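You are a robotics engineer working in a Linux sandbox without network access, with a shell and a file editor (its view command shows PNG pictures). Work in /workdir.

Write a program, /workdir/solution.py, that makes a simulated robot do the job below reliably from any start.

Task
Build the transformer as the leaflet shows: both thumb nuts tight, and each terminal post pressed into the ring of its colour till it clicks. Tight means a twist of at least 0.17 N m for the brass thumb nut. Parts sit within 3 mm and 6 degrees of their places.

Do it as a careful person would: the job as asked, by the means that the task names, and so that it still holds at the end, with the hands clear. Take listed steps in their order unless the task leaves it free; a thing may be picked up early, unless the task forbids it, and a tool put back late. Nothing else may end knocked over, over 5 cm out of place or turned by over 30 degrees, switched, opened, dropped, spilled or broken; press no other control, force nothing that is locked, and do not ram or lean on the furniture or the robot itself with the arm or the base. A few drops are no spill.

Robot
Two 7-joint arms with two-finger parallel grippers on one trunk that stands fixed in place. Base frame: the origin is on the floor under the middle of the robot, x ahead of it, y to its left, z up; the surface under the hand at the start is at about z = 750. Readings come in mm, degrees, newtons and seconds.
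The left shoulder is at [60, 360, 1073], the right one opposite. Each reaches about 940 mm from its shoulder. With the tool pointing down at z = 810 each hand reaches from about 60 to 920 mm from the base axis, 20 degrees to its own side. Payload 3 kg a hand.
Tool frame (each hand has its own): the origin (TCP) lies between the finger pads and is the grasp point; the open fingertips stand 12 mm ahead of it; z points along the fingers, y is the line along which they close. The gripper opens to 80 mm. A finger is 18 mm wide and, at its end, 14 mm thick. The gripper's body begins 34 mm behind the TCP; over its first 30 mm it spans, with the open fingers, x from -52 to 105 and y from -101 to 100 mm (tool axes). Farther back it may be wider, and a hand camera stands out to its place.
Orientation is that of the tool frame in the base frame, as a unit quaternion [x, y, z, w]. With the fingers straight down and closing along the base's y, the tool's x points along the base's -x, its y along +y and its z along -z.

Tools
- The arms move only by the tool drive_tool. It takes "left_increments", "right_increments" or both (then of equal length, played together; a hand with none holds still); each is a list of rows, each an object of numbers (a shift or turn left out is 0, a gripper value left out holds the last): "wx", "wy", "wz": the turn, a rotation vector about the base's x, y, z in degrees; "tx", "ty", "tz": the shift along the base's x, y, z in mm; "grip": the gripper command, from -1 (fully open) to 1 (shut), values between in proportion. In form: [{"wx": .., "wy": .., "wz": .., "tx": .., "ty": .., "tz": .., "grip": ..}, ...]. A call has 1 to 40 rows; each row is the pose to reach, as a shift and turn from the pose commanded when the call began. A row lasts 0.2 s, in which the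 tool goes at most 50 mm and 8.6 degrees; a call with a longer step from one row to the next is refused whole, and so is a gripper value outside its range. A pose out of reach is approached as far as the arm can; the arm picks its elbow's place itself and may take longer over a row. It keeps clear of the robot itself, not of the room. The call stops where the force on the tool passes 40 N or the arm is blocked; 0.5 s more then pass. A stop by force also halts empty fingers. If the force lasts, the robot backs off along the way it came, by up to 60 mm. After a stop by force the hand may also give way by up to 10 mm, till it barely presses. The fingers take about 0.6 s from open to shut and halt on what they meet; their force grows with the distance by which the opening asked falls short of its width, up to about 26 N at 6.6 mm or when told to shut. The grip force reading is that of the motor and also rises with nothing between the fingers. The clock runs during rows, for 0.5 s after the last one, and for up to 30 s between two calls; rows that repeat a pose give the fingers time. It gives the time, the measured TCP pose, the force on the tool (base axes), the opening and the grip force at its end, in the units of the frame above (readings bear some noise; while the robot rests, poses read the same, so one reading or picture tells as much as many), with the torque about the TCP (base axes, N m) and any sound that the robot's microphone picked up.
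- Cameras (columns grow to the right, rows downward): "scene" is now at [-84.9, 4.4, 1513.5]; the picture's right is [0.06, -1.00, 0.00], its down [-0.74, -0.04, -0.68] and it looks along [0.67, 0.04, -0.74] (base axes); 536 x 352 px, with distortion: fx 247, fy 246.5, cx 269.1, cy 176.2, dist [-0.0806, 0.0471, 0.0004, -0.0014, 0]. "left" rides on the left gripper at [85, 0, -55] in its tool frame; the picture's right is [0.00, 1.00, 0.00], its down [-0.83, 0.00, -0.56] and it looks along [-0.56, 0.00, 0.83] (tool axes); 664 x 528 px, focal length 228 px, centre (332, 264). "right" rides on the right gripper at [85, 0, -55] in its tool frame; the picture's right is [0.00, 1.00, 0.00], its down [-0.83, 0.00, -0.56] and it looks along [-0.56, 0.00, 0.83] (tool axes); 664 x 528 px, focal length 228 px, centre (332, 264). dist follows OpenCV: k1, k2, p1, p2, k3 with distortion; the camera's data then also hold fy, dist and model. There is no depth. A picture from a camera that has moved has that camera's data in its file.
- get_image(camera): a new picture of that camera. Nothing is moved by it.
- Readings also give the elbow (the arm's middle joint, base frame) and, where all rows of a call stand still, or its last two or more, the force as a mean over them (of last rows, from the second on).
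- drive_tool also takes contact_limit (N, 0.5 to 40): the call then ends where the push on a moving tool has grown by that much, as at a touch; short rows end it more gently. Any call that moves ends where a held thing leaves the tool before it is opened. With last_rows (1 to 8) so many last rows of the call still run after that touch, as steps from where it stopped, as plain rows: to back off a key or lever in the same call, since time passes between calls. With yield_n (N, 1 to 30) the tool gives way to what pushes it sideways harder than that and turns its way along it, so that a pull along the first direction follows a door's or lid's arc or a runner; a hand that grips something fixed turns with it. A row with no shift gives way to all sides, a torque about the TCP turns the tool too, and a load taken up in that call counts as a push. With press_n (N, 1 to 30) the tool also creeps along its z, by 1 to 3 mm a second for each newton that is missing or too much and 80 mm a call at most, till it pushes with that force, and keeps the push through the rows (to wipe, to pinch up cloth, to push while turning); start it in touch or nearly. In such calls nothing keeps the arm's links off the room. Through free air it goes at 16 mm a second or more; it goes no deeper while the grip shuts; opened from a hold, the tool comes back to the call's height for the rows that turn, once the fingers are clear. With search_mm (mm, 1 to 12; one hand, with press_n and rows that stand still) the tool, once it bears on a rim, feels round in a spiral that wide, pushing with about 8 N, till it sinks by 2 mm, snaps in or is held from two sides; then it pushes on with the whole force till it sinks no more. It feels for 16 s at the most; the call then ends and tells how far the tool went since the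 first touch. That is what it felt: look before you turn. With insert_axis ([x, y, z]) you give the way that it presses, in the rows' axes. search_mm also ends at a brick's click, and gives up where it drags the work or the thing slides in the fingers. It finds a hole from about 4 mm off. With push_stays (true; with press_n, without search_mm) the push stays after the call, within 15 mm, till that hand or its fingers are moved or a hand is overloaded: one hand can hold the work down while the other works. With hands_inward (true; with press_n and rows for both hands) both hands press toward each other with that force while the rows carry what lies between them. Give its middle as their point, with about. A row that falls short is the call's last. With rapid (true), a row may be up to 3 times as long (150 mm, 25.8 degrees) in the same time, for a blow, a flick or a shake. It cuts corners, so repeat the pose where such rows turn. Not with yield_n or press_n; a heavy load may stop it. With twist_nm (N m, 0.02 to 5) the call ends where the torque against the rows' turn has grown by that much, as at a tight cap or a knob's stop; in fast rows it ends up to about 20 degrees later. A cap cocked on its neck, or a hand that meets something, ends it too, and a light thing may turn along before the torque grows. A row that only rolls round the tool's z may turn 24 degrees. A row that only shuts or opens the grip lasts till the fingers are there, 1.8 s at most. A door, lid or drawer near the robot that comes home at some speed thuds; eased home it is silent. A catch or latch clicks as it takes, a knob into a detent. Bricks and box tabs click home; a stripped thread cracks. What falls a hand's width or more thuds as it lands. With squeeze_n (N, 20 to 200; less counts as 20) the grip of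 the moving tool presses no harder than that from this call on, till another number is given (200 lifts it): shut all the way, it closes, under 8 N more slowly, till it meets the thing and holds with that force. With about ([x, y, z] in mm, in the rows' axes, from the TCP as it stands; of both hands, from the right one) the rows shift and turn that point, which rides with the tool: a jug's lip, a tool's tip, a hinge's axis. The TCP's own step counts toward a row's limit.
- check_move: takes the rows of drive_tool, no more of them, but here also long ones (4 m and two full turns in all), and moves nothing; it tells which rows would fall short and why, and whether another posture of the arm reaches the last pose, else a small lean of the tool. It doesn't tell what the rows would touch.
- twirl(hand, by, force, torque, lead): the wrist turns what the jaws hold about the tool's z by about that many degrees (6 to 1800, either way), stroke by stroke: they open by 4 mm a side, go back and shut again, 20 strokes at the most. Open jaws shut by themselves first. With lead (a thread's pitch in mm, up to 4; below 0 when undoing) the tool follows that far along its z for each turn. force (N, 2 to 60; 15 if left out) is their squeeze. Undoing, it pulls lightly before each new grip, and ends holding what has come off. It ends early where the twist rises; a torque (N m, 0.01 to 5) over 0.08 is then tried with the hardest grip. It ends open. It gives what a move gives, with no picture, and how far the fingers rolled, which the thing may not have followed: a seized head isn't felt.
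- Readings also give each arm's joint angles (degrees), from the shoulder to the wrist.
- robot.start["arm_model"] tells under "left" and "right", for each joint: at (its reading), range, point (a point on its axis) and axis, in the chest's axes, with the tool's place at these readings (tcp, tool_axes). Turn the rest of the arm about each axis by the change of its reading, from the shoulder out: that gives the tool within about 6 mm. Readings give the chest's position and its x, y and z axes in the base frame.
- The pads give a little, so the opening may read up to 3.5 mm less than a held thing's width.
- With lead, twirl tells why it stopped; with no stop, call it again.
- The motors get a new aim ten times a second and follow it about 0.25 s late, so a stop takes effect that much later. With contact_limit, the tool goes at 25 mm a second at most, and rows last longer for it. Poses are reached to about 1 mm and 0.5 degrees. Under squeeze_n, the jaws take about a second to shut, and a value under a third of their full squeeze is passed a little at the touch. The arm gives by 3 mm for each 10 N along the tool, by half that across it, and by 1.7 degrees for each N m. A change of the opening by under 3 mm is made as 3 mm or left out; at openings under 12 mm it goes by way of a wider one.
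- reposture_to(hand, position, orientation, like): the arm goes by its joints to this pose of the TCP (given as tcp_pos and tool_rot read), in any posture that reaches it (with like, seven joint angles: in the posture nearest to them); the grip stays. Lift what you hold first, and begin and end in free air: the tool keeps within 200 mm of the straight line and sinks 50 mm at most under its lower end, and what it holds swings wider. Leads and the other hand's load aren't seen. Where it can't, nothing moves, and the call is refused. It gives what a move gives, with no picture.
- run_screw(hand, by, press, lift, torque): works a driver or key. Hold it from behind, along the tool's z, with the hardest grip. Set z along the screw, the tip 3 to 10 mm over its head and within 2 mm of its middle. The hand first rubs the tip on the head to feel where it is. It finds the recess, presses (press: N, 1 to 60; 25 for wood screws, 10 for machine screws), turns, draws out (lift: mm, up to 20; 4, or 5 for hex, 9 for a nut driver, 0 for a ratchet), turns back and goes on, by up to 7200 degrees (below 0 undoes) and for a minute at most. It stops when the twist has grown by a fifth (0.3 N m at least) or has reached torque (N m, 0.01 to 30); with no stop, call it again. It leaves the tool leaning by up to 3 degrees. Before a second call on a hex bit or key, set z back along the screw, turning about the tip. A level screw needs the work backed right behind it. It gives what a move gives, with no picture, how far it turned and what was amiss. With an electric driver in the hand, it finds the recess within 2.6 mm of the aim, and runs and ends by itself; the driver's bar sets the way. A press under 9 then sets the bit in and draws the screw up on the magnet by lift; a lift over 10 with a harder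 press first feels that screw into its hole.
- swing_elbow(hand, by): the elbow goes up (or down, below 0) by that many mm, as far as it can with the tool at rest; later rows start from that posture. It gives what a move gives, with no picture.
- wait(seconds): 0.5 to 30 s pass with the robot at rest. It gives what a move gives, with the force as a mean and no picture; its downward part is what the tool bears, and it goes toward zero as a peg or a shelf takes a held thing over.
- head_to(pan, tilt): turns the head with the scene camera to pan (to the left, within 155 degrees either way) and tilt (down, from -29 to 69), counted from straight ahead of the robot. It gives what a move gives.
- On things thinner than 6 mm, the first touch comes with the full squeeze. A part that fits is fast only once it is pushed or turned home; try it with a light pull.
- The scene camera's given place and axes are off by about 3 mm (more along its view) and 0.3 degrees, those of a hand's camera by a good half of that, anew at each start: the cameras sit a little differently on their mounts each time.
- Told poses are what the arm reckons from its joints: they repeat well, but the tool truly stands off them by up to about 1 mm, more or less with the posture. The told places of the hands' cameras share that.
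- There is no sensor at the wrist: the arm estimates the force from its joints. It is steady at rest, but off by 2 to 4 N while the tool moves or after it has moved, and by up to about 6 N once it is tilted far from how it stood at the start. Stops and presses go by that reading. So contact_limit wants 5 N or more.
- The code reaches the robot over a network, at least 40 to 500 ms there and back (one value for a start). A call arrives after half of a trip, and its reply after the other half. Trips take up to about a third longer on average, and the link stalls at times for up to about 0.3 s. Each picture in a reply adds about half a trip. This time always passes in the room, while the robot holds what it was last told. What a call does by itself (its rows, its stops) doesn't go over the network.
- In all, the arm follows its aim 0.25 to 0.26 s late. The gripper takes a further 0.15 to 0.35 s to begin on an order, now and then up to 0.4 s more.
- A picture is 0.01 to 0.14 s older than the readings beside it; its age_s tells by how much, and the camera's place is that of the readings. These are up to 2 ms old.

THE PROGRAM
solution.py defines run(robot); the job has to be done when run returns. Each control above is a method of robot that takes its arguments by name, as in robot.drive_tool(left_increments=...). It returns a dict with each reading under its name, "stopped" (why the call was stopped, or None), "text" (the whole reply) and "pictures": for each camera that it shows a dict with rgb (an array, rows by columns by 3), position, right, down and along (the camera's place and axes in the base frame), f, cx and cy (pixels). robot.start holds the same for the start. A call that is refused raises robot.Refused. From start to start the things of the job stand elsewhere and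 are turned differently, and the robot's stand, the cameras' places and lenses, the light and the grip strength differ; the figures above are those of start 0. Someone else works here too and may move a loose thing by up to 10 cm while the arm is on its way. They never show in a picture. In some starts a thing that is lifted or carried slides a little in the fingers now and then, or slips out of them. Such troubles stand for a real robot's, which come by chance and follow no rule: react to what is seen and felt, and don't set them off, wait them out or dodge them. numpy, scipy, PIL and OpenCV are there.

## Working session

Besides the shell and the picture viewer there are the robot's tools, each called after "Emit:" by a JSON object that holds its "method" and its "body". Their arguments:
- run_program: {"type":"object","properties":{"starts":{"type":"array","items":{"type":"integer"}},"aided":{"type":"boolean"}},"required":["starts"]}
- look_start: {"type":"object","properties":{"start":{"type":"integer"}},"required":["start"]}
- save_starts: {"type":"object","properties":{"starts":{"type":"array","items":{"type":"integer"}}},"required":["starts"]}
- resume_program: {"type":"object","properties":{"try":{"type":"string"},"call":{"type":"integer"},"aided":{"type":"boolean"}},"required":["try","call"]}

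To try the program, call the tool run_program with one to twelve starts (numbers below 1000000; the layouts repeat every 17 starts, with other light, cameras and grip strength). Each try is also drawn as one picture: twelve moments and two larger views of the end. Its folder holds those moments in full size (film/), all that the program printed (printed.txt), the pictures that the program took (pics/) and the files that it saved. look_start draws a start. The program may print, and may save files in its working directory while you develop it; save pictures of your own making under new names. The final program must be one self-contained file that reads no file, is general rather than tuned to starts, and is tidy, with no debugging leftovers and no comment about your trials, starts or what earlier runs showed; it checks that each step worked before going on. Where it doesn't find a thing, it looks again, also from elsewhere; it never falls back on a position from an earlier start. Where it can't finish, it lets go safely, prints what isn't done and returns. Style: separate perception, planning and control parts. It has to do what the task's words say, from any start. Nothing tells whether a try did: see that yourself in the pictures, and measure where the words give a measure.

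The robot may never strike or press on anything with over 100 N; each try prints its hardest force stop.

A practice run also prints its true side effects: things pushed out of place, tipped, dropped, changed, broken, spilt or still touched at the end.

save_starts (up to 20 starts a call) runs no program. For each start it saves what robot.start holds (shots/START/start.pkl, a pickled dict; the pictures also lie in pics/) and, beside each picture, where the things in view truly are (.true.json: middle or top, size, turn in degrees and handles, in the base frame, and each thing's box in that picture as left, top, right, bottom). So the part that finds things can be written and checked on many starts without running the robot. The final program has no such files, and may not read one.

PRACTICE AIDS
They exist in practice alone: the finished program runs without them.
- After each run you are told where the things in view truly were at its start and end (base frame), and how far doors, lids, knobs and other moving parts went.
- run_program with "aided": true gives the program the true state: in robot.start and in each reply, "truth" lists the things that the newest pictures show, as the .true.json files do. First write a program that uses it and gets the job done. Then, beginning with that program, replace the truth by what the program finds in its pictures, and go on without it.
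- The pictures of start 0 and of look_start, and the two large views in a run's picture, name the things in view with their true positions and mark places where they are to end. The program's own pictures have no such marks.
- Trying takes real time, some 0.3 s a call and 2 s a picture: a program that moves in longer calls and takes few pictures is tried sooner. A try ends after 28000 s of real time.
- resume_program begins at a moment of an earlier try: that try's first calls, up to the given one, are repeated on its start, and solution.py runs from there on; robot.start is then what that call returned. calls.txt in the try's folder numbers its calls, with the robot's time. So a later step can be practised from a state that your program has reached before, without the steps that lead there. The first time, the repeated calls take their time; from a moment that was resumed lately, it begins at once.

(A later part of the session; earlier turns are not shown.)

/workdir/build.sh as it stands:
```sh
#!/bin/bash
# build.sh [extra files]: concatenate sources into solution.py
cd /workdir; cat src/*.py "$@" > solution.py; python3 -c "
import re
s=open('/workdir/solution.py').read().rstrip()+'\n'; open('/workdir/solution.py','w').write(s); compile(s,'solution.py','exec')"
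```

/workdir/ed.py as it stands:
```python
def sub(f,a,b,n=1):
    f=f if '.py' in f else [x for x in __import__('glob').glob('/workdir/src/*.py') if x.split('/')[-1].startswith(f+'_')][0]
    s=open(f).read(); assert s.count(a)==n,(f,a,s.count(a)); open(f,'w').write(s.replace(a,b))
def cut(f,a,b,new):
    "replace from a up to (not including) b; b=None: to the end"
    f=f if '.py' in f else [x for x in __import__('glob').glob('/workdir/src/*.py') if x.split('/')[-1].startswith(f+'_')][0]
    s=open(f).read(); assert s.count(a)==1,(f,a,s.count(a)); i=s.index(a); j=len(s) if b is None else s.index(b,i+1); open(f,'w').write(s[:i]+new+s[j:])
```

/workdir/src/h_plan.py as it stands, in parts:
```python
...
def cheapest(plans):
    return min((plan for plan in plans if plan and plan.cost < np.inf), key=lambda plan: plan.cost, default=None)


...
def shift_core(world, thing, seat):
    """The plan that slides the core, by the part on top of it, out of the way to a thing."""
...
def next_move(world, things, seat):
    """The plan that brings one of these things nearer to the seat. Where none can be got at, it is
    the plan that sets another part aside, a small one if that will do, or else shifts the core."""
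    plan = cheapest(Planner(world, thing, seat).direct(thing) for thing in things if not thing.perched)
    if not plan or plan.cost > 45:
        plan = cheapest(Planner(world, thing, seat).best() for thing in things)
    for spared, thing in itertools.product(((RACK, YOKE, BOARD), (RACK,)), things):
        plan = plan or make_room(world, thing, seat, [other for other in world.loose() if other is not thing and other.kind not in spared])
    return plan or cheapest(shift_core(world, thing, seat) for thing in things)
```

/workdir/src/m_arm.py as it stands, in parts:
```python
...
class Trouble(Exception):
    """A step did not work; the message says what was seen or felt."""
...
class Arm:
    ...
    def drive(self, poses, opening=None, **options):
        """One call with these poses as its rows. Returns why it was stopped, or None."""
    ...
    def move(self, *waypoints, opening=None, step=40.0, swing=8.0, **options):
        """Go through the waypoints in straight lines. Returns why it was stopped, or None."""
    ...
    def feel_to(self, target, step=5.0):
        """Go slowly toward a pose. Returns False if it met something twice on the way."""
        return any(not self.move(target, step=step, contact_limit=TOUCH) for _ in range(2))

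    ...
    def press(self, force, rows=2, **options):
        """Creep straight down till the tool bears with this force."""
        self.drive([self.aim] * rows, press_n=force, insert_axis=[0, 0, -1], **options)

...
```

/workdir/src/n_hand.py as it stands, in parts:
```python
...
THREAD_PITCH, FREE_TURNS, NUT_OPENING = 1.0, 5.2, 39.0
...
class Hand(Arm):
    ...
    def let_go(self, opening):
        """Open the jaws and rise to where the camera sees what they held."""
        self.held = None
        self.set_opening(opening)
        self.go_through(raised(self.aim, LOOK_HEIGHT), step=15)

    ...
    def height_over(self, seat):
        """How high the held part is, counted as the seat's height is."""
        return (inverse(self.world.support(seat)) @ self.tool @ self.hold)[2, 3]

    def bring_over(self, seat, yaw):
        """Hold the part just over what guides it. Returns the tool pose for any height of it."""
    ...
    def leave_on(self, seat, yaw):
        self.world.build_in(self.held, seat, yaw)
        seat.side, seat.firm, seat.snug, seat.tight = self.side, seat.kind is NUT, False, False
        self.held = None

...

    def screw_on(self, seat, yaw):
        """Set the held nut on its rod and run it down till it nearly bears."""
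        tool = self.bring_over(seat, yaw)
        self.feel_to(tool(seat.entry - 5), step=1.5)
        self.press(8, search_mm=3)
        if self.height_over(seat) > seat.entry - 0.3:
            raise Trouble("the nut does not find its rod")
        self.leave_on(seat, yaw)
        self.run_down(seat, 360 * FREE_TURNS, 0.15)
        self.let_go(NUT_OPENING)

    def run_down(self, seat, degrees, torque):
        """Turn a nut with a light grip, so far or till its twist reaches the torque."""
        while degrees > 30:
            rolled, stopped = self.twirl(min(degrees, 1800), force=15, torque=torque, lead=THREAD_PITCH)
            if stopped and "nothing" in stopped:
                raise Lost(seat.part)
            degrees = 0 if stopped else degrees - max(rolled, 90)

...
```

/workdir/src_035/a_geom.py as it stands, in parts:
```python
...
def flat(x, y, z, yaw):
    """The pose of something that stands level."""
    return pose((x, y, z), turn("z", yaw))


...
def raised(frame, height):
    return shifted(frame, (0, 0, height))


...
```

```bash
cd /workdir && cp -r src src_040 && python3 - <<'E'
from ed import *
sub('m','''        """Creep straight down till the tool bears with this force."""
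        self.drive(''','''        """Creep straight down till the tool bears with this force. Returns why it was stopped, or None."""
        return self.drive(''')
cut('n','    def screw_on(','    def run_down(','''    def screw_on(self, seat, yaw):
        """Set the held nut on its rod and run it down till it nearly bears. The nut is on when
        the rod keeps it from going sideways, and it has sunk by the rod's point and no more."""
        tool = self.bring_over(seat, yaw)
        self.feel_to(tool(seat.entry - 5), step=1.5)
        touch = self.tool
        caught = "sank" in (self.press(8, search_mm=2) or "") or norm((self.tool - touch)[:2, 3]) < 1.5
        if not caught or not 1 < seat.entry - self.height_over(seat) < 3.8:
            self.move(self.aim @ flat(0, 0, 0, -60), raised(self.aim, 6) @ flat(0, 0, 0, -100))
            raise Trouble("the nut does not find its rod")
        self.leave_on(seat, yaw)
        self.run_down(seat, 360 * FREE_TURNS, 0.15)
        self.let_go(NUT_OPENING)

''')
sub('h','cheapest(shift_core(world, thing, seat) for thing in things)','cheapest(shift_core(world, thing, seat) for thing in things if not thing.perched)')
E
python3 lint.py; ./build.sh dev.py; cat lg ev | cut -c1-250
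```

```text
undefined set()
unused names set()
unused attrs set()
foreign attrs ['Refused', 'T', 'accumulate', 'all', 'any', 'append', 'argmax', 'as_euler', 'as_matrix', 'as_quat', 'as_rotvec', 'astype', 'check_move', 'drive_tool', 'fromkeys', 'get', 'get_image', 'group', 'insert', 'inv', 'items', 'join', 'max', 'mean', 'min', 'query', 'ravel', 'reposture_to', 'reshape', 'solve', 'start', 'sum', 'swing_elbow', 'tolist', 'values']
long lines 0 lines 2399
#!/bin/bash
# lg run : the log less plain moves
grep -v -E "^  #[0-9]+ (image|t[0-9]+ [lr] [0-9]+r +(\{'contact_limit': 14.0\} )?\[[^]]*\] F \[[^]]*\] op [0-9.]+ $)" runs/$1/log.txt | cut -c1-${2:-230}
#!/bin/bash
# ev run : the eventful lines of a log
grep -E -A${2:-0} "STRESS|TROUBLE|perched|TILTED|SURVEY|OFF|False|STOP.*(40 N|left the|blocked)|rest[12]" runs/$1/log.txt | grep -v "^--" | sed -e 's/TROUBLE the held thing left the tool//' -e 's/  */ /g' | grep -v '^$' | cut -c1-170 | uniq
```

Emit:
{"method": "run_program", "body": {"starts": [1751,1752,1753,1754,1755,1757,1758,1759,1760,1761]}}

```text
start 1751: the program ran to its end; ended at 1522 s after 584 calls; force stops 0; side effects: none; picture: runs/044_start1751/film.png
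truly, at the start (base frame, mm): transformer core middle [648.0, 70.0, 820.0], turned -90.0 degrees; green spacer middle [519.0, 54.0, 755.0], turned 163.0 degrees; green spacer middle [604.0, 451.0, 755.0], turned 80.0 degrees; bare copper coil middle [440.0, 293.0, 762.0], turned -12.0 degrees; bare copper coil middle [561.0, 286.0, 762.0], turned -32.0 degrees; green spacer middle [703.0, 446.0, 755.0], turned 32.0 degrees; green spacer middle [552.0, 155.0, 755.0], turned 72.0 degrees; taped coil middle [468.0, 374.0, 760.0], turned -138.0 degrees; taped coil middle [465.0, 172.0, 760.0], turned -140.0 degrees; core yoke middle [765.0, 194.0, 758.0], turned 93.0 degrees; porcelain sleeve middle [585.0, -148.0, 757.0], turned 4.0 degrees; porcelain sleeve middle [531.0, -223.0, 757.0], turned -112.0 degrees; terminal board middle [708.0, -162.0, 766.0], turned -91.0 degrees; brass thumb nut middle [425.0, -211.0, 757.0], turned -24.0 degrees; brass thumb nut middle [782.0, -71.0, 757.0], turned -67.0 degrees; green terminal post middle [737.0, 36.0, 757.0], turned -92.0 degrees
truly, at the end (base frame, mm): transformer core middle [648.0, 70.0, 820.0], turned -90.0 degrees; green spacer middle [648.0, 36.0, 817.0], turned -90.0 degrees; green spacer middle [647.0, 105.0, 817.0], turned 90.0 degrees; bare copper coil middle [647.0, 36.0, 800.0], turned 90.0 degrees; bare copper coil middle [648.0, 105.0, 800.0], turned 180.0 degrees; green spacer middle [648.0, 105.0, 783.0], turned -90.0 degrees; green spacer middle [648.0, 36.0, 783.0], turned -180.0 degrees; taped coil middle [648.0, 35.0, 832.0], turned 90.0 degrees; taped coil middle [647.0, 105.0, 832.0], turned -90.0 degrees; core yoke middle [648.0, 71.0, 853.0], turned 90.0 degrees; porcelain sleeve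 middle [648.0, -6.0, 868.0], turned 6.0 degrees; terminal board middle [648.0, 71.0, 879.0], turned -90.0 degrees; brass thumb nut middle [648.0, 146.0, 890.0], turned 47.0 degrees; brass thumb nut middle [648.0, -6.0, 890.0], turned -68.0 degrees; green terminal post middle [648.0, 49.0, 888.0], turned -121.0 degrees; black terminal post middle [648.0, 115.0, 888.0], turned 104.0 degrees
The transformer is built: both nuts are tight and all five posts have clicked home.

start 1752: the program ran to its end; ended at 1481 s after 613 calls; force stops 0; side effects: none; picture: runs/044_start1752/film.png
truly, at the start (base frame, mm): transformer core middle [748.0, 70.0, 820.0], turned -90.0 degrees; green spacer middle [673.0, 417.0, 755.0], turned -36.0 degrees; green spacer middle [549.0, 48.0, 755.0], turned 120.0 degrees; bare copper coil middle [586.0, 259.0, 762.0], turned -7.0 degrees; bare copper coil middle [818.0, 443.0, 762.0], turned -159.0 degrees; green spacer middle [734.0, 286.0, 755.0], turned -163.0 degrees; green spacer middle [839.0, 304.0, 755.0], turned -150.0 degrees; taped coil middle [625.0, 140.0, 760.0], turned 7.0 degrees; taped coil middle [648.0, 333.0, 760.0], turned 174.0 degrees; core yoke middle [851.0, 122.0, 758.0], turned 107.0 degrees; porcelain sleeve middle [631.0, -143.0, 757.0], turned 164.0 degrees; porcelain sleeve middle [851.0, -38.0, 757.0], turned -67.0 degrees; terminal board middle [814.0, -189.0, 766.0], turned -88.0 degrees; brass thumb nut middle [651.0, -234.0, 757.0], turned -20.0 degrees; brass thumb nut middle [687.0, -94.0, 757.0], turned -38.0 degrees; green terminal post middle [922.0, -173.0, 757.0], turned -91.0 degrees
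truly, at the end (base frame, mm): transformer core middle [747.0, 70.0, 820.0], turned -90.0 degrees; green spacer middle [747.0, 105.0, 817.0], turned 0.0 degrees; green spacer middle [748.0, 36.0, 783.0], turned 179.0 degrees; bare copper coil middle [747.0, 36.0, 800.0], turned 90.0 degrees; bare copper coil middle [748.0, 105.0, 800.0], turned 90.0 degrees; green spacer middle [747.0, 105.0, 783.0], turned 91.0 degrees; green spacer middle [747.0, 35.0, 817.0], turned 0.0 degrees; taped coil middle [748.0, 105.0, 832.0], turned -90.0 degrees; taped coil middle [747.0, 35.0, 832.0], turned -90.0 degrees; core yoke middle [747.0, 71.0, 853.0], turned 90.0 degrees; porcelain sleeve middle [748.0, -5.0, 868.0], turned 24.0 degrees; terminal board middle [748.0, 71.0, 879.0], turned -90.0 degrees; brass thumb nut middle [747.0, -6.0, 890.0], turned -154.0 degrees; brass thumb nut middle [748.0, 146.0, 890.0], turned 68.0 degrees; green terminal post middle [748.0, 49.0, 888.0], turned -104.0 degrees; black terminal post middle [748.0, 115.0, 888.0], turned 45.0 degrees
The transformer is built: both nuts are tight and all five posts have clicked home.

start 1753: the program ran to its end; ended at 1607 s after 620 calls; force stops 0; side effects: none; picture: runs/044_start1753/film.png
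truly, at the start (base frame, mm): transformer core middle [645.0, 17.0, 820.0], turned -97.0 degrees; green spacer middle [523.0, 65.0, 755.0], turned -45.0 degrees; green spacer middle [464.0, 261.0, 755.0], turned -53.0 degrees; bare copper coil middle [640.0, 342.0, 762.0], turned 124.0 degrees; bare copper coil middle [882.0, 284.0, 762.0], turned 31.0 degrees; green spacer middle [671.0, 426.0, 755.0], turned 68.0 degrees; green spacer middle [704.0, 191.0, 755.0], turned -73.0 degrees; taped coil middle [532.0, 367.0, 760.0], turned 128.0 degrees; taped coil middle [529.0, 161.0, 760.0], turned 56.0 degrees; core yoke middle [752.0, 31.0, 758.0], turned -89.0 degrees; porcelain sleeve middle [604.0, 179.0, 757.0], turned 94.0 degrees; porcelain sleeve middle [465.0, -43.0, 757.0], turned -96.0 degrees; terminal board middle [728.0, -230.0, 766.0], turned -90.0 degrees; brass thumb nut middle [794.0, -350.0, 757.0], turned 99.0 degrees; brass thumb nut middle [484.0, -237.0, 757.0], turned -104.0 degrees; green terminal post middle [743.0, -94.0, 757.0], turned -170.0 degrees
truly, at the end (base frame, mm): transformer core middle [645.0, 17.0, 820.0], turned -97.0 degrees; green spacer middle [642.0, -18.0, 783.0], turned -97.0 degrees; green spacer middle [641.0, -17.0, 817.0], turned -7.0 degrees; bare copper coil middle [650.0, 51.0, 800.0], turned 173.0 degrees; bare copper coil middle [642.0, -18.0, 800.0], turned 83.0 degrees; green spacer middle [650.0, 51.0, 817.0], turned -7.0 degrees; green spacer middle [650.0, 51.0, 783.0], turned 173.0 degrees; taped coil middle [641.0, -18.0, 832.0], turned 173.0 degrees; taped coil middle [650.0, 51.0, 832.0], turned 83.0 degrees; core yoke middle [645.0, 18.0, 853.0], turned -97.0 degrees; porcelain sleeve middle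 [636.0, -59.0, 868.0], turned -177.0 degrees; terminal board middle [646.0, 17.0, 879.0], turned -97.0 degrees; brass thumb nut middle [655.0, 92.0, 890.0], turned -175.0 degrees; brass thumb nut middle [636.0, -59.0, 890.0], turned -49.0 degrees; green terminal post middle [643.0, -5.0, 888.0], turned -93.0 degrees; black terminal post middle [652.0, 60.0, 888.0], turned 134.0 degrees
The transformer is built: both nuts are tight and all five posts have clicked home.

start 1754: the program ran to its end; ended at 1683 s after 636 calls; force stops 0; side effects: none; picture: runs/044_start1754/film.png
truly, at the start (base frame, mm): transformer core middle [744.0, -94.0, 820.0], turned -88.0 degrees; green spacer middle [574.0, 53.0, 755.0], turned -169.0 degrees; green spacer middle [678.0, 274.0, 755.0], turned 94.0 degrees; bare copper coil middle [818.0, 317.0, 762.0], turned 106.0 degrees; bare copper coil middle [742.0, 83.0, 762.0], turned -135.0 degrees; green spacer middle [493.0, 68.0, 755.0], turned -173.0 degrees; green spacer middle [882.0, 111.0, 755.0], turned -177.0 degrees; taped coil middle [890.0, 202.0, 760.0], turned -67.0 degrees; taped coil middle [726.0, 179.0, 760.0], turned 138.0 degrees; core yoke middle [867.0, -68.0, 758.0], turned -108.0 degrees; porcelain sleeve middle [658.0, -325.0, 757.0], turned 94.0 degrees; porcelain sleeve middle [628.0, -69.0, 757.0], turned 0.0 degrees; terminal board middle [864.0, -338.0, 766.0], turned -87.0 degrees; brass thumb nut middle [864.0, -198.0, 757.0], turned 24.0 degrees; brass thumb nut middle [665.0, -424.0, 757.0], turned 36.0 degrees; green terminal post middle [541.0, -149.0, 757.0], turned 168.0 degrees
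truly, at the end (base frame, mm): transformer core middle [744.0, -94.0, 820.0], turned -88.0 degrees; green spacer middle [742.0, -59.0, 783.0], turned 91.0 degrees; green spacer middle [742.0, -59.0, 817.0], turned 2.0 degrees; bare copper coil middle [744.0, -129.0, 800.0], turned -88.0 degrees; bare copper coil middle [742.0, -60.0, 800.0], turned 92.0 degrees; green spacer middle [745.0, -129.0, 783.0], turned -88.0 degrees; green spacer middle [744.0, -129.0, 817.0], turned 2.0 degrees; taped coil middle [744.0, -129.0, 832.0], turned -178.0 degrees; taped coil middle [742.0, -59.0, 832.0], turned 2.0 degrees; core yoke middle [743.0, -94.0, 853.0], turned 92.0 degrees; porcelain sleeve middle [746.0, -170.0, 868.0], turned 158.0 degrees; terminal board middle [743.0, -94.0, 879.0], turned -88.0 degrees; brass thumb nut middle [746.0, -170.0, 890.0], turned 168.0 degrees; brass thumb nut middle [741.0, -18.0, 890.0], turned -84.0 degrees; green terminal post middle [744.0, -116.0, 888.0], turned -101.0 degrees; black terminal post middle [742.0, -50.0, 888.0], turned 90.0 degrees
The transformer is built: both nuts are tight and all five posts have clicked home.

start 1755: the program ran to its end; ended at 1432 s after 626 calls; force stops 0; side effects: none; picture: runs/044_start1755/film.png
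truly, at the start (base frame, mm): transformer core middle [748.0, 20.0, 820.0], turned -90.0 degrees; green spacer middle [708.0, 179.0, 755.0], turned 31.0 degrees; green spacer middle [648.0, 333.0, 755.0], turned -24.0 degrees; bare copper coil middle [708.0, 255.0, 762.0], turned 1.0 degrees; bare copper coil middle [720.0, 420.0, 762.0], turned -165.0 degrees; green spacer middle [526.0, 217.0, 755.0], turned 58.0 degrees; green spacer middle [767.0, 341.0, 755.0], turned 71.0 degrees; taped coil middle [555.0, 335.0, 760.0], turned -91.0 degrees; taped coil middle [872.0, 251.0, 760.0], turned 145.0 degrees; core yoke middle [873.0, 45.0, 758.0], turned -74.0 degrees; porcelain sleeve middle [941.0, -348.0, 757.0], turned 164.0 degrees; porcelain sleeve middle [522.0, 68.0, 757.0], turned 53.0 degrees; terminal board middle [828.0, -183.0, 766.0], turned -94.0 degrees; brass thumb nut middle [655.0, -41.0, 757.0], turned 92.0 degrees; brass thumb nut middle [773.0, -386.0, 757.0], turned -136.0 degrees; green terminal post middle [634.0, 89.0, 757.0], turned 48.0 degrees
truly, at the end (base frame, mm): transformer core middle [748.0, 20.0, 820.0], turned -90.0 degrees; green spacer middle [748.0, 55.0, 817.0], turned 0.0 degrees; green spacer middle [749.0, -15.0, 817.0], turned 0.0 degrees; bare copper coil middle [749.0, -15.0, 800.0], turned 90.0 degrees; bare copper coil middle [749.0, 55.0, 800.0], turned 180.0 degrees; green spacer middle [749.0, -15.0, 783.0], turned 90.0 degrees; green spacer middle [748.0, 55.0, 783.0], turned 1.0 degrees; taped coil middle [748.0, 56.0, 832.0], turned 179.0 degrees; taped coil middle [749.0, -14.0, 832.0], turned 90.0 degrees; core yoke middle [748.0, 21.0, 853.0], turned -90.0 degrees; porcelain sleeve middle [749.0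, -55.0, 868.0], turned 179.0 degrees; terminal board middle [749.0, 21.0, 879.0], turned -90.0 degrees; brass thumb nut middle [748.0, 96.0, 890.0], turned 22.0 degrees; brass thumb nut middle [748.0, -56.0, 890.0], turned -33.0 degrees; green terminal post middle [749.0, -1.0, 888.0], turned -137.0 degrees; black terminal post middle [749.0, 65.0, 888.0], turned -118.0 degrees
The transformer is built: both nuts are tight and all five posts have clicked home.

start 1757: the program ran to its end; ended at 1555 s after 636 calls; force stops 0; side effects: none; picture: runs/044_start1757/film.png
truly, at the start (base frame, mm): transformer core middle [656.0, -142.0, 820.0], turned -89.0 degrees; green spacer middle [432.0, -55.0, 755.0], turned -94.0 degrees; green spacer middle [437.0, 70.0, 755.0], turned 139.0 degrees; bare copper coil middle [682.0, 22.0, 762.0], turned -94.0 degrees; bare copper coil middle [474.0, 252.0, 762.0], turned 156.0 degrees; green spacer middle [593.0, 127.0, 755.0], turned -38.0 degrees; green spacer middle [685.0, 99.0, 755.0], turned 57.0 degrees; taped coil middle [806.0, 171.0, 760.0], turned 138.0 degrees; taped coil middle [555.0, -62.0, 760.0], turned -81.0 degrees; core yoke middle [767.0, -81.0, 758.0], turned -78.0 degrees; porcelain sleeve middle [912.0, -364.0, 757.0], turned -83.0 degrees; porcelain sleeve middle [484.0, -132.0, 757.0], turned 139.0 degrees; terminal board middle [737.0, -351.0, 766.0], turned -79.0 degrees; brass thumb nut middle [429.0, -212.0, 757.0], turned -115.0 degrees; brass thumb nut middle [713.0, -552.0, 757.0], turned -132.0 degrees; green terminal post middle [656.0, -533.0, 757.0], turned 95.0 degrees
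truly, at the end (base frame, mm): transformer core middle [656.0, -142.0, 820.0], turned -89.0 degrees; green spacer middle [655.0, -107.0, 817.0], turned -179.0 degrees; green spacer middle [656.0, -176.0, 817.0], turned -179.0 degrees; bare copper coil middle [655.0, -106.0, 800.0], turned -89.0 degrees; bare copper coil middle [657.0, -176.0, 800.0], turned -89.0 degrees; green spacer middle [656.0, -176.0, 783.0], turned 91.0 degrees; green spacer middle [655.0, -107.0, 783.0], turned 90.0 degrees; taped coil middle [656.0, -176.0, 832.0], turned 1.0 degrees; taped coil middle [655.0, -106.0, 832.0], turned -179.0 degrees; core yoke middle [656.0, -142.0, 853.0], turned -89.0 degrees; porcelain sleeve middle [657.0, -218.0, 868.0], turned 100.0 degrees; terminal board middle [656.0, -142.0, 879.0], turned -89.0 degrees; brass thumb nut middle [657.0, -218.0, 890.0], turned -139.0 degrees; brass thumb nut middle [655.0, -66.0, 890.0], turned -80.0 degrees; green terminal post middle [657.0, -164.0, 888.0], turned -105.0 degrees; black terminal post middle [656.0, -98.0, 888.0], turned 116.0 degrees
The transformer is built: both nuts are tight and all five posts have clicked home.

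start 1758: the program ran to its end; ended at 1265 s after 528 calls; force stops 0; side effects: none; picture: runs/044_start1758/film.png
truly, at the start (base frame, mm): transformer core middle [666.0, -69.0, 820.0], turned -101.0 degrees; green spacer middle [539.0, 203.0, 755.0], turned -65.0 degrees; green spacer middle [485.0, 90.0, 755.0], turned -67.0 degrees; bare copper coil middle [442.0, 188.0, 762.0], turned -15.0 degrees; bare copper coil middle [669.0, 286.0, 762.0], turned -167.0 degrees; green spacer middle [504.0, -135.0, 755.0], turned 174.0 degrees; green spacer middle [550.0, -43.0, 755.0], turned -117.0 degrees; taped coil middle [748.0, 272.0, 760.0], turned 26.0 degrees; taped coil middle [700.0, 115.0, 760.0], turned -167.0 degrees; core yoke middle [762.0, -65.0, 758.0], turned -90.0 degrees; porcelain sleeve middle [434.0, -376.0, 757.0], turned 129.0 degrees; porcelain sleeve middle [415.0, -330.0, 757.0], turned 3.0 degrees; terminal board middle [728.0, -330.0, 766.0], turned -90.0 degrees; brass thumb nut middle [594.0, -267.0, 757.0], turned 48.0 degrees; brass thumb nut middle [803.0, -345.0, 757.0], turned -37.0 degrees; green terminal post middle [754.0, -446.0, 757.0], turned -166.0 degrees
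truly, at the end (base frame, mm): transformer core middle [666.0, -69.0, 820.0], turned -101.0 degrees; green spacer middle [660.0, -103.0, 817.0], turned -10.0 degrees; green spacer middle [660.0, -103.0, 783.0], turned -10.0 degrees; bare copper coil middle [660.0, -104.0, 800.0], turned 79.0 degrees; bare copper coil middle [673.0, -34.0, 800.0], turned 79.0 degrees; green spacer middle [672.0, -34.0, 817.0], turned 79.0 degrees; green spacer middle [673.0, -34.0, 783.0], turned 170.0 degrees; taped coil middle [660.0, -103.0, 832.0], turned 170.0 degrees; taped coil middle [672.0, -34.0, 832.0], turned 80.0 degrees; core yoke middle [666.0, -68.0, 853.0], turned -100.0 degrees; porcelain sleeve middle [653.0, -143.0, 868.0], turned 10.0 degrees; terminal board middle [667.0, -68.0, 879.0], turned -101.0 degrees; brass thumb nut middle [652.0, -143.0, 890.0], turned 37.0 degrees; brass thumb nut middle [680.0, 6.0, 890.0], turned 53.0 degrees; green terminal post middle [663.0, -90.0, 888.0], turned -69.0 degrees; black terminal post middle [675.0, -25.0, 888.0], turned 75.0 degrees
The transformer is built: both nuts are tight and all five posts have clicked home.

start 1759: the program ran to its end; ended at 1534 s after 717 calls; force stops 0; side effects: none; picture: runs/044_start1759/film.png
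truly, at the start (base frame, mm): transformer core middle [648.0, 47.0, 820.0], turned -91.0 degrees; green spacer middle [645.0, 278.0, 755.0], turned -121.0 degrees; green spacer middle [464.0, 350.0, 755.0], turned 102.0 degrees; bare copper coil middle [768.0, 264.0, 762.0], turned 138.0 degrees; bare copper coil middle [679.0, 402.0, 762.0], turned 127.0 degrees; green spacer middle [532.0, 177.0, 755.0], turned -109.0 degrees; green spacer middle [522.0, 13.0, 755.0], turned 95.0 degrees; taped coil middle [587.0, 437.0, 760.0], turned 98.0 degrees; taped coil middle [406.0, 188.0, 760.0], turned -6.0 degrees; core yoke middle [741.0, 110.0, 758.0], turned -89.0 degrees; porcelain sleeve middle [604.0, -119.0, 757.0], turned -172.0 degrees; porcelain sleeve middle [591.0, -206.0, 757.0], turned -5.0 degrees; terminal board middle [712.0, -234.0, 766.0], turned -88.0 degrees; brass thumb nut middle [709.0, -100.0, 757.0], turned 159.0 degrees; brass thumb nut middle [605.0, -375.0, 757.0], turned -92.0 degrees; green terminal post middle [451.0, 17.0, 757.0], turned 36.0 degrees
truly, at the end (base frame, mm): transformer core middle [648.0, 47.0, 820.0], turned -91.0 degrees; green spacer middle [649.0, 82.0, 783.0], turned 179.0 degrees; green spacer middle [648.0, 12.0, 817.0], turned 179.0 degrees; bare copper coil middle [649.0, 82.0, 800.0], turned 179.0 degrees; bare copper coil middle [648.0, 12.0, 800.0], turned 179.0 degrees; green spacer middle [648.0, 12.0, 783.0], turned -91.0 degrees; green spacer middle [649.0, 82.0, 817.0], turned -2.0 degrees; taped coil middle [649.0, 82.0, 832.0], turned -2.0 degrees; taped coil middle [648.0, 12.0, 832.0], turned 89.0 degrees; core yoke middle [648.0, 47.0, 853.0], turned 88.0 degrees; porcelain sleeve middle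 [647.0, -28.0, 868.0], turned 69.0 degrees; terminal board middle [649.0, 47.0, 879.0], turned -91.0 degrees; brass thumb nut middle [650.0, 123.0, 890.0], turned 59.0 degrees; brass thumb nut middle [646.0, -29.0, 890.0], turned -46.0 degrees; green terminal post middle [648.0, 25.0, 888.0], turned -77.0 degrees; black terminal post middle [650.0, 91.0, 888.0], turned -104.0 degrees
The transformer is built: both nuts are tight and all five posts have clicked home.

start 1760: the program ran to its end; ended at 1070 s after 761 calls; force stops 0; side effects: none; picture: runs/044_start1760/film.png
truly, at the start (base frame, mm): transformer core middle [646.0, -30.0, 820.0], turned -89.0 degrees; green spacer middle [451.0, -42.0, 755.0], turned 37.0 degrees; green spacer middle [460.0, 145.0, 755.0], turned 104.0 degrees; bare copper coil middle [645.0, 175.0, 762.0], turned 80.0 degrees; bare copper coil middle [626.0, 319.0, 762.0], turned 63.0 degrees; green spacer middle [548.0, -25.0, 755.0], turned 179.0 degrees; green spacer middle [710.0, 275.0, 755.0], turned -1.0 degrees; taped coil middle [793.0, 278.0, 760.0], turned -179.0 degrees; taped coil middle [745.0, 114.0, 760.0], turned 169.0 degrees; core yoke middle [784.0, -29.0, 758.0], turned -89.0 degrees; porcelain sleeve middle [575.0, -185.0, 757.0], turned 59.0 degrees; porcelain sleeve middle [459.0, -304.0, 757.0], turned 174.0 degrees; terminal board middle [721.0, -286.0, 766.0], turned -90.0 degrees; brass thumb nut middle [845.0, -279.0, 757.0], turned -19.0 degrees; brass thumb nut middle [797.0, -206.0, 757.0], turned 44.0 degrees; green terminal post middle [550.0, -299.0, 757.0], turned 142.0 degrees
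truly, at the end (base frame, mm): transformer core middle [646.0, -30.0, 820.0], turned -89.0 degrees; green spacer middle [646.0, -65.0, 817.0], turned 1.0 degrees; green spacer middle [647.0, -65.0, 783.0], turned -180.0 degrees; bare copper coil middle [646.0, 4.0, 800.0], turned -89.0 degrees; bare copper coil middle [647.0, -64.0, 800.0], turned 91.0 degrees; green spacer middle [646.0, 4.0, 817.0], turned 91.0 degrees; green spacer middle [646.0, 5.0, 783.0], turned -89.0 degrees; taped coil middle [646.0, 4.0, 832.0], turned 90.0 degrees; taped coil middle [647.0, -64.0, 832.0], turned 91.0 degrees; core yoke middle [784.0, -29.0, 758.0], turned -89.0 degrees; porcelain sleeve middle [575.0, -185.0, 757.0], turned 59.0 degrees; porcelain sleeve middle [459.0, -304.0, 757.0], turned 174.0 degrees; terminal board middle [721.0, -286.0, 766.0], turned -90.0 degrees; brass thumb nut middle [797.0, -206.0, 757.0], turned 44.0 degrees; green terminal post middle [550.0, -299.0, 757.0], turned 142.0 degrees; blue terminal post middle [504.0, -192.0, 757.0], turned 14.0 degrees
Stopped: there is no way to get at a yoke. Not done: put on the yoke; put on the left sleeve at 111 mm; put on the right sleeve at 111 mm; put on the board; put on the left nut at 133 mm; put on the right nut at 133 mm; turn down the right nut at 133 mm; tighten the left nut at 133 mm; tighten the right nut at 133 mm; put the posts into their rings

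start 1761: the program ran to its end; ended at 1505 s after 659 calls; force stops 0; side effects: none; picture: runs/044_start1761/film.png
truly, at the start (base frame, mm): transformer core middle [703.0, 6.0, 820.0], turned -86.0 degrees; green spacer middle [503.0, 73.0, 755.0], turned 56.0 degrees; green spacer middle [559.0, 191.0, 755.0], turned 107.0 degrees; bare copper coil middle [684.0, 360.0, 762.0], turned -129.0 degrees; bare copper coil middle [894.0, 278.0, 762.0], turned 27.0 degrees; green spacer middle [665.0, 146.0, 755.0], turned -180.0 degrees; green spacer middle [436.0, 198.0, 755.0], turned 155.0 degrees; taped coil middle [647.0, 238.0, 760.0], turned -141.0 degrees; taped coil middle [786.0, 182.0, 760.0], turned -144.0 degrees; core yoke middle [828.0, 4.0, 758.0], turned -99.0 degrees; porcelain sleeve middle [586.0, 5.0, 757.0], turned -91.0 degrees; porcelain sleeve middle [571.0, -133.0, 757.0], turned 61.0 degrees; terminal board middle [806.0, -281.0, 766.0], turned -98.0 degrees; brass thumb nut middle [549.0, -54.0, 757.0], turned -168.0 degrees; brass thumb nut middle [777.0, -451.0, 757.0], turned 28.0 degrees; green terminal post middle [502.0, -11.0, 757.0], turned -19.0 degrees
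truly, at the end (base frame, mm): transformer core middle [702.0, 6.0, 820.0], turned -87.0 degrees; green spacer middle [704.0, -29.0, 783.0], turned 3.0 degrees; green spacer middle [701.0, 41.0, 783.0], turned 3.0 degrees; bare copper coil middle [700.0, 42.0, 800.0], turned 93.0 degrees; bare copper coil middle [704.0, -28.0, 800.0], turned 93.0 degrees; green spacer middle [704.0, -28.0, 817.0], turned -177.0 degrees; green spacer middle [700.0, 42.0, 817.0], turned -177.0 degrees; taped coil middle [704.0, -28.0, 832.0], turned -87.0 degrees; taped coil middle [700.0, 42.0, 832.0], turned -177.0 degrees; core yoke middle [702.0, 7.0, 853.0], turned -86.0 degrees; porcelain sleeve middle [707.0, -69.0, 868.0], turned -27.0 degrees; terminal board middle [702.0, 7.0, 879.0], turned -87.0 degrees; brass thumb nut middle [698.0, 82.0, 890.0], turned 108.0 degrees; brass thumb nut middle [706.0, -70.0, 890.0], turned 177.0 degrees; green terminal post middle [703.0, -15.0, 888.0], turned 9.0 degrees; black terminal post middle [700.0, 51.0, 888.0], turned 76.0 degrees
The transformer is built: both nuts are tight and all five posts have clicked home.
```

```bash
cd /workdir; ./ev 044_start1760 | head -40; sed -n '/ADVANCE.*yoke/,$p' runs/044_start1760/log.txt | grep -v -E "^  #" | cut -c1-200 | head -30
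```

```text
SURVEY core q0.59; yoke q0.52; black post q0.55 missing ['yoke']
SURVEY yoke q0.52; copper coil q0.37; taped coil q0.38; spacer q0.45; spacer q0.55; black post q0.55 missing ['yoke']
TROUBLE there is no way to get at a yoke
SURVEY yoke q0.52; copper coil q0.37; taped coil q0.38; spacer q0.45; spacer q0.55; black post q0.55 missing ['yoke']
TROUBLE there is no way to get at a yoke
 follow rack 120 False q0.67 [ 646.9 -285.7 750. ] 90.3 rest0
SURVEY yoke q0.52; copper coil q0.37; taped coil q0.38; spacer q0.45; spacer q0.55; black post q0.55 missing ['yoke']
TROUBLE there is no way to get at a yoke
SURVEY yoke q0.52; copper coil q0.37; taped coil q0.38; spacer q0.45; spacer q0.55; black post q0.55 missing ['yoke']
TROUBLE there is no way to get at a yoke
SURVEY yoke q0.52; copper coil q0.37; taped coil q0.38; spacer q0.45; spacer q0.55; black post q0.55 missing ['yoke']
TROUBLE there is no way to get at a yoke
 follow rack 120 False q0.65 [ 646.4 -285.1 750. ] 90.4 rest0
SURVEY yoke q0.52; copper coil q0.37; taped coil q0.38; spacer q0.45; spacer q0.55; black post q0.55 missing ['yoke']
TROUBLE there is no way to get at a yoke
SURVEY yoke q0.52; copper coil q0.37; taped coil q0.38; spacer q0.45; spacer q0.55; black post q0.55 missing ['yoke']
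TROUBLE there is no way to get at a yoke
SURVEY yoke q0.52; copper coil q0.37; taped coil q0.38; spacer q0.45; spacer q0.55; black post q0.55 missing ['yoke']
TROUBLE there is no way to get at a yoke
 follow rack 120 False q0.65 [ 646.8 -285.4 750. ] 90.3 rest0
SURVEY yoke q0.52; copper coil q0.37; taped coil q0.38; spacer q0.45; spacer q0.55; black post q0.55 missing ['yoke']
TROUBLE there is no way to get at a yoke
SURVEY yoke q0.52; copper coil q0.37; taped coil q0.38; spacer q0.45; spacer q0.55; black post q0.55 missing ['yoke']
TROUBLE there is no way to get at a yoke
SURVEY yoke q0.52; copper coil q0.37; taped coil q0.38; spacer q0.45; spacer q0.55; black post q0.55 missing ['yoke']
TROUBLE there is no way to get at a yoke
 follow rack 120 False q0.65 [ 647. -285.5 750. ] 90.4 rest0
SURVEY yoke q0.52; copper coil q0.37; taped coil q0.38; spacer q0.45; spacer q0.55; black post q0.55 missing ['yoke']
TROUBLE there is no way to get at a yoke
SURVEY yoke q0.52; copper coil q0.37; taped coil q0.38; spacer q0.45; spacer q0.55; black post q0.55 missing ['yoke']
TROUBLE there is no way to get at a yoke
SURVEY yoke q0.52; copper coil q0.37; taped coil q0.38; spacer q0.45; spacer q0.55; black post q0.55 missing ['yoke']
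TROUBLE there is no way to get at a yoke
 follow rack 120 False q0.63 [ 646.7 -285.5 750. ] 90.3 rest0
SURVEY yoke q0.52; copper coil q0.37; taped coil q0.38; spacer q0.45; spacer q0.55; black post q0.55 missing ['yoke']
TROUBLE there is no way to get at a yoke
ADVANCE after #276 the yoke
SURVEY yoke q0.52; copper coil q0.37; taped coil q0.38; spacer q0.45; spacer q0.55; black post q0.55 missing ['yoke']
TROUBLE there is no way to get at a yoke
CLEAR [ 471.7 -520.4 1069.8]
 block
 follow rack 120 True q0.67 [ 647.1 -285.2  750. ] 90.4 rest0
 review missing ['yoke'] 
 block
 follow rack 120 True q0.63 [ 647.  -285.3  750. ] 90.6 rest0
 review missing ['yoke'] 
 block
 follow rack 120 True q0.67 [ 646.9 -285.7  750. ] 90.3 rest0
 review missing ['yoke'] 
ADVANCE after #308 the yoke
SURVEY yoke q0.52; copper coil q0.37; taped coil q0.38; spacer q0.45; spacer q0.55; black post q0.55 missing ['yoke']
TROUBLE there is no way to get at a yoke
CLEAR [ 469.7 -519.8 1069.6]
 block
 follow rack 120 False q0.67 [ 646.9 -285.7  750. ] 90.3 rest0
 review missing ['yoke'] 
 block
 follow rack 120 True q0.64 [ 647.4 -285.1  750. ] 90.3 rest0
 review missing ['yoke'] 
 block
 follow rack 120 True q0.69 [ 646.9 -285.5  750. ] 90.3 rest0
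 review missing ['yoke'] 
ADVANCE after #340 the yoke
SURVEY yoke q0.52; copper coil q0.37; taped coil q0.38; spacer q0.45; spacer q0.55; black post q0.55 missing ['yoke']
TROUBLE there is no way to get at a yoke
CLEAR [ 470.3 -519.5 1069.3]
```

```bash
cd /workdir && for s in 1751 1752 1753 1754 1755 1757 1758 1759 1761; do echo "== $s"; ./ev 044_start$s | grep -v "^SURVEY *missing \[\]" | cut -c1-150 | head -8; done
```

```text
== 1751
 resists False
== 1752
 resists False
== 1753
SURVEY yellow post q0.69 missing ['yellow post']
 #293 t589 r 16r [537.1 -37.6 874.7] F [ 0.2 -1.8 -1. ] op 1.2 J 15 22 19 122 -12 38 -42 STOP stopped in row 13 (right hand): the held thing left the 
TROUBLE the right arm was stopped: stopped in row 13 (right hand): the held thing left the tool; the commanded pose is now the measured one
 resists False
 follow black post 50 True q0.75 [512.7 72.4 750. ] 105.1 rest1
== 1754
 follow taped coil 63 False q0.90 [726.5 178.3 750. ] 47.9 rest0
 follow taped coil 220 False q0.90 [726.5 178.3 750. ] 47.9 rest0
TROUBLE the taped coil is not where it was
 follow rack 120 False q0.84 [ 747.9 -335.6 750. ] 90.0 rest0
 resists False
== 1755
 resists False
== 1757
 follow rack 120 False q0.55 [ 647.7 -383.7 750. ] 90.2 rest0
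 resists False
TROUBLE the right arm has no clear way
 follow rack 120 False q0.55 [ 647.7 -383.7 750. ] 90.2 rest0
== 1758
 resists False
== 1759
SURVEY yellow post q0.00 missing ['yellow post']
 resists False
SURVEY spacer q0.53; yellow post q0.00 missing ['yellow post']
TROUBLE there is no way to get at a yellow post
SURVEY spacer q0.53; yellow post q0.46 missing []
TROUBLE the right arm has no clear way
== 1761
 #75 t131 l 22r [621.7 317.6 809.6] F [-0.1 -0.1 -0.8] op 1.3 J -1 28 5 124 -5 28 35 STOP stopped in row 6 (left hand): the held thing left the tool
TROUBLE the left arm was stopped: stopped in row 6 (left hand): the held thing left the tool; the commanded pose is now the measured one
 follow rack 120 False q0.89 [ 698.6 -284.2 750. ] 90.1 rest0
```

```bash
cd /workdir && cat src/f_find.py
```

```text
def area_grid(area, step, height):
    """An area is (x from, x to, y from, y to)."""
    return level_grid(np.arange(*area[:2], step), np.arange(*area[2:], step), height)


def area_round(point, reach):
    return point[0] - reach, point[0] + reach, point[1] - reach, point[1] + reach


def cover(view, things):
    """An image that is 1 where the view shows neither the hand nor any of these things."""
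    hidden = np.zeros(view.free.shape, np.uint8)
    for thing in things:
        thing.kind.shape.draw(hidden, thing.frame, view)
    return view.free * (cv2.dilate(hidden, np.ones((5, 5), np.uint8)) == 0)


def likeness(kind, frame, view, usable):
    """How much more of the kind's colours lies in its silhouette than round it (1 at
    best), and the share of the silhouette that could be looked at."""
    pixels = view.project(apply(frame, kind.shape.corners))
    band = int(np.clip(4 * view.focal / norm(frame[:3, 3] - view.eye), 3, 10))
    low = np.floor(np.clip(pixels.min(axis=0), -300, 900)).astype(int) - band - 2
    size = np.ceil(np.clip(pixels.max(axis=0), -300, 900)).astype(int) + band + 2 - low
    inside = np.zeros(size[::-1], np.uint8)
    kind.shape.draw(inside, frame, view, low)
    around = cv2.dilate(inside, np.ones((2 * band + 1,) * 2, np.uint8)) - cv2.dilate(inside, np.ones((3, 3), np.uint8))

    def crop(image):
        return cv2.warpAffine(image, np.c_[np.eye(2), -low], tuple(map(int, size)), flags=cv2.INTER_NEAREST)

    usable = crop(usable)
    colour = crop(view.coloured(kind.colours + (kind.accent[0] if kind.accent else ()))) * usable
    fill, spill = ((colour * part).sum() / max((usable * part).sum(), 1) for part in (inside, around))
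    return float(fill - spill), float((usable * inside).sum() / max(inside.sum(), 1))


def shows_collar(plain, collared, view):
    """Whether a nut that lies flat has its collar up, given its fits with either face up."""
    rings = np.array([apply(plain.base, circle(0, 0, 14, radius).points) for radius in np.arange(5.5, 10.6, 0.5)])
    brightness = view.sample(view.project(rings)).mean(axis=2)
    contrast = np.sort(np.ptp(brightness, axis=0))[-12:].mean() / brightness.mean()
    return collared.quality - plain.quality + contrast / 2 > 0.07


def ring_shares(frame, view):
    """For each socket of a board, how much the ring round it shows of each post's colour."""
    def share(x, colour):
        ring = circle(x, 0, BOARD_THICKNESS, 6) + circle(x, 0, BOARD_THICKNESS, 8)
        return view.sample(view.project(apply(frame, ring.points)), view.coloured(POSTS[colour].colours)).mean()

    return np.array([[share(x, colour) for colour in POST_COLOURS] for x in SOCKET_X])


TILT_DOUBT = 0.06


class Sight:
    """Some views, less what known things hide in them."""

    def __init__(self, views, known=()):
        self.views, self.known = views, list(known)
        self.usable = [cover(view, self.known) for view in views]
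        self.weights = [usable * view.nearness ** 6 for view, usable in zip(views, self.usable)]

    def from_above(self, area, step, colours, heights):
        """How much each spot of an area has these colours at all of these heights."""
        shares = []
        for height in heights:
            grid = area_grid(area, step, height)
            total = sum(view.rectified(np.dstack([weight * view.coloured(colours), weight]), grid)
                        for view, weight in zip(self.views, self.weights))
            shares.append(np.where(total[..., 1] > 0, total[..., 0] / np.maximum(total[..., 1], 1e-20), 0.3))
        return np.min(shares, axis=0).astype(np.float32)

    def showing(self, thing):
        """The two nearest views that show most of a thing's place, with what is usable of them."""
        nearest = sorted(zip(self.views, self.usable), key=lambda pair: norm(pair[0].eye - thing.middle))
        return list(itertools.islice((pair for pair in nearest if likeness(thing.kind, thing.frame, *pair)[1] > 0.45), 2))

    def check(self, thing):
        """The thing as fitted to the nearest views, with a quality from 0 to 1. A level one stays level."""
        kind, chosen = thing.kind, self.showing(thing)
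        if not chosen:
            return Thing(kind, thing.frame, thing.rest)
        others = [(other.kind.shape, other.frame) for other in self.known if norm(other.middle - thing.middle) < 250]
        prior = (4, 4, 6, 10, 10, 6) if thing.tilted else (4, 4, 0.6, 0.01, 0.01, 6)
        frame, support = refine(kind.shape, thing.frame, [view for view, _ in chosen], prior, others, thing.base, (5, 3, 2, 1.5))
        colour = np.mean([likeness(kind, frame, *pair)[0] for pair in chosen])
        seen = Thing(kind, frame, thing.rest)
        lowest = seen.base[2, 3]
        if thing.tilted:
            seen.frame = raised(frame, max(TABLE - lowest, 0))
        else:
            seen = seen.at(raised(seen.base, thing.base[2, 3] - lowest))
        seen.quality = float(np.sqrt(max(colour, 0) * support)) - TILT_DOUBT * thing.tilted * (1 + max(TABLE - lowest, 0) / 4)
        return seen

    def lean(self, thing):
        """The best fit of a thing near a level sighting of it, with one side up on something."""
        kind, eye = thing.kind, min((view.eye for view in self.views), key=lambda eye: norm(eye - thing.middle))
        length, width, _ = np.ptp(apply(thing.rest.pose, kind.shape.corners), axis=0)
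        fits = []
        for (axis, span), lift in itertools.product((("x", width), ("y", length)), (-16, -7, 7, 16)):
            start = thing.at(thing.base @ pose(rotation=turn(axis, np.clip(np.degrees(lift / span), -25, 25))))
            ray = eye - start.middle
            start.frame = shifted(start.frame, ray / ray[2] * (thing.base[2, 3] - start.base[2, 3]))
            fits.append(self.check(start))
        seen = self.check(max(fits, key=lambda fit: fit.quality))
        return seen if seen.middle[2] > TABLE + thing.rest.top / 2 + 2 else thing

    def search(self, kind, rest, level, area, step, count):
        """The places in an area that are most like the kind, lying on this level."""
        grid = area_grid(area, step, level)
        heights = level + rest.top * np.array((0.1, 0.95) if rest.level else (0.5,) if kind.accent else (0.15, 0.85))
        body = self.from_above(area, step, kind.colours, heights)
        accent = kind.accent and self.from_above(area, step, kind.accent[0], heights[-1:])
        yaws = np.arange(0, rest.period, min(12.0, 150 * step / kind.shape.radius))
        scores = []
        for yaw in yaws:
            frame = flat(0, 0, 0, yaw) @ rest.pose
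            kernels = template(kind, frame, step)
            scores.append(cv2.filter2D(body, -1, kernels[0], borderType=cv2.BORDER_REPLICATE))
            if kind.accent:
                scores[-1] += 0.25 * cv2.filter2D(accent, -1, kernels[1])
        best, chosen = np.max(scores, axis=0), np.argmax(scores, axis=0)
        sightings, swings = [], range(0, 360, 30 if kind is NUT and not rest.level else 360)
        while len(sightings) < count and best.max() > 0.3:
            peak = np.unravel_index(best.argmax(), best.shape)
            fits = (self.check(Thing(kind, flat(*grid[peak], yaws[chosen[peak]] + swing) @ rest.pose, rest)) for swing in swings)
            sightings.append(max(fits, key=lambda fit: fit.quality))
            best[norm(grid - grid[peak], axis=2) < 0.7 * kind.shape.radius + 3] = 0
        return sightings


def template(kind, frame, step):
    """Filters that answer to the kind's footprint, and to its accent, seen from above."""
    half, fine = int((kind.shape.radius + 8) / step), 3

    def footprint(corners, grown=0.0):
        image = np.zeros(((2 * half + 1) * fine,) * 2, np.uint8)
        fill_hull(image, (apply(frame, corners)[:, :2] / step + half + 0.5) * fine - 0.5, 1)
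        image = cv2.distanceTransform(1 - image, cv2.DIST_L2, 3) <= grown * fine / step
        return cv2.resize(image.astype(np.float32), (2 * half + 1,) * 2, interpolation=cv2.INTER_AREA)

    body = footprint(kind.shape.prisms[0].corners)
    accent = footprint(kind.accent[1]) if kind.accent else 0 * body
    around = (footprint(kind.shape.prisms[0].corners, 6) - body) * (1 - accent)
    return body / body.sum() - around / around.sum(), accent / max(accent.sum(), 1)


def overlap(one, other):
    """Whether two sightings claim the same spot."""
    def holds(outer, inner):
        local = apply(inverse(outer.frame), inner.middle)
        return np.all(abs(local - outer.kind.shape.middle)[:2] < np.ptp(outer.kind.shape.corners, axis=0)[:2] / 2 + 2)
    return norm((one.middle - other.middle)[:2]) < 12 or any(
        a.rest.level and holds(a, b) for a, b in ((one, other), (other, one)))


SURVEY_AREA = (300.0, 1040.0, -700.0, 560.0)
BENCH_AREA, MAP_STEP, FOREIGN_GAP = (280.0, 1160.0, -900.0, 640.0), 4.0, 72.0
CLUTTER_HEIGHT, LEAFLET_HEIGHT, LEAFLET_LEAN = 36.0, 270.0, 0.62


class BenchMap:
    """Where the bench is bare, and what stands on it besides the kit. A spot is bare if, at each of
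    some low heights, a view shows wood through it. Whatever reaches far back from bare wood is
    taken for a leaflet, which leans away from the robot."""

    def __init__(self, views, things):
        self.grid = area_grid(BENCH_AREA, MAP_STEP, TABLE)
        woods = [cv2.blur(view.wooden, (3, 3)) * view.free * (view.nearness > 0.17) for view in views]
        layers = [np.max([view.rectified(wood, self.grid + height * UP) for view, wood in zip(views, woods)], axis=0) > 0.9
                  for height in (0, 8, 16, 24)]
        ground = self._bare(layers[0], things)
        leaflets = self._leaflets(ground)
        self.bare = ground & (self._bare(np.all(layers, axis=0), things) | ndimage.binary_dilation(leaflets > 0, iterations=12))
        self.room = ndimage.distance_transform_edt(self.bare) * MAP_STEP
        behind_wood = np.maximum.accumulate(self.bare, axis=1)
        self.points = self._points(np.where(leaflets > 0, leaflets, CLUTTER_HEIGHT * (behind_wood & ~self.bare)))

    def foreign(self):
        """Where other things stand close together over a stretch wider than any part."""
        crowded = ndimage.distance_transform_edt(self.room < FOREIGN_GAP / 2) * MAP_STEP > FOREIGN_GAP / 2
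        return ndimage.binary_opening(crowded, np.ones((int(FOREIGN_GAP / MAP_STEP),) * 2))

    def _cells(self, points):
        return (np.asarray(points)[..., :2] - self.grid[0, 0, :2]) / MAP_STEP

    def _at(self, image, points):
        return ndimage.map_coordinates(image, self._cells(points).reshape(-1, 2).T[::-1], order=0)

    def room_at(self, points):
        return self._at(self.room, points)

    def share_among_others(self, thing):
        """How much of a thing lies on or between the things that are no part of the kit."""
        return self._at(self.foreign, surfaces([thing])).mean()

    def _bare(self, wood, things):
        """The largest stretch of wood, with that under the things, less specks."""
        wood = ndimage.binary_opening(wood, np.ones((3, 3)))
        for thing in things:
            under = np.zeros(wood.shape, np.uint8)
            fill_hull(under, self._cells(apply(thing.frame, thing.kind.shape.corners)), 1)
            wood |= ndimage.binary_dilation(under, iterations=4)
        pieces, _ = ndimage.label(wood)
        return ~ndimage.binary_opening(pieces != np.argmax(np.bincount(pieces[wood])), np.ones((4, 4)))

    @staticmethod
    def _leaflets(bare):
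        """The height of the leaflets over each spot."""
        columns = np.arange(bare.shape[1])
        front = np.maximum.accumulate(np.where(bare, columns, -1), axis=1)
        back = np.minimum.accumulate(np.where(bare, columns, columns[-1])[:, ::-1], axis=1)[:, ::-1]
        leaning = ((back - front) * MAP_STEP > 120) & (np.cumsum(bare, axis=1) * MAP_STEP > 300)
        return np.minimum((columns - front) * MAP_STEP / LEAFLET_LEAN, LEAFLET_HEIGHT) * ndimage.binary_opening(leaning, np.ones((8, 8)))

    def _points(self, height):
        """Points on the top and the sides of all that stands so high."""
        lowest = ndimage.minimum_filter(height, 5)
        points = [self.grid[row, column] + (0, 0, z)
                  for row, column in 2 * np.argwhere(height[::2, ::2])
                  for z in np.arange(height[row, column], lowest[row, column] - 1, -14)]
        return np.reshape(points, (-1, 3))
```

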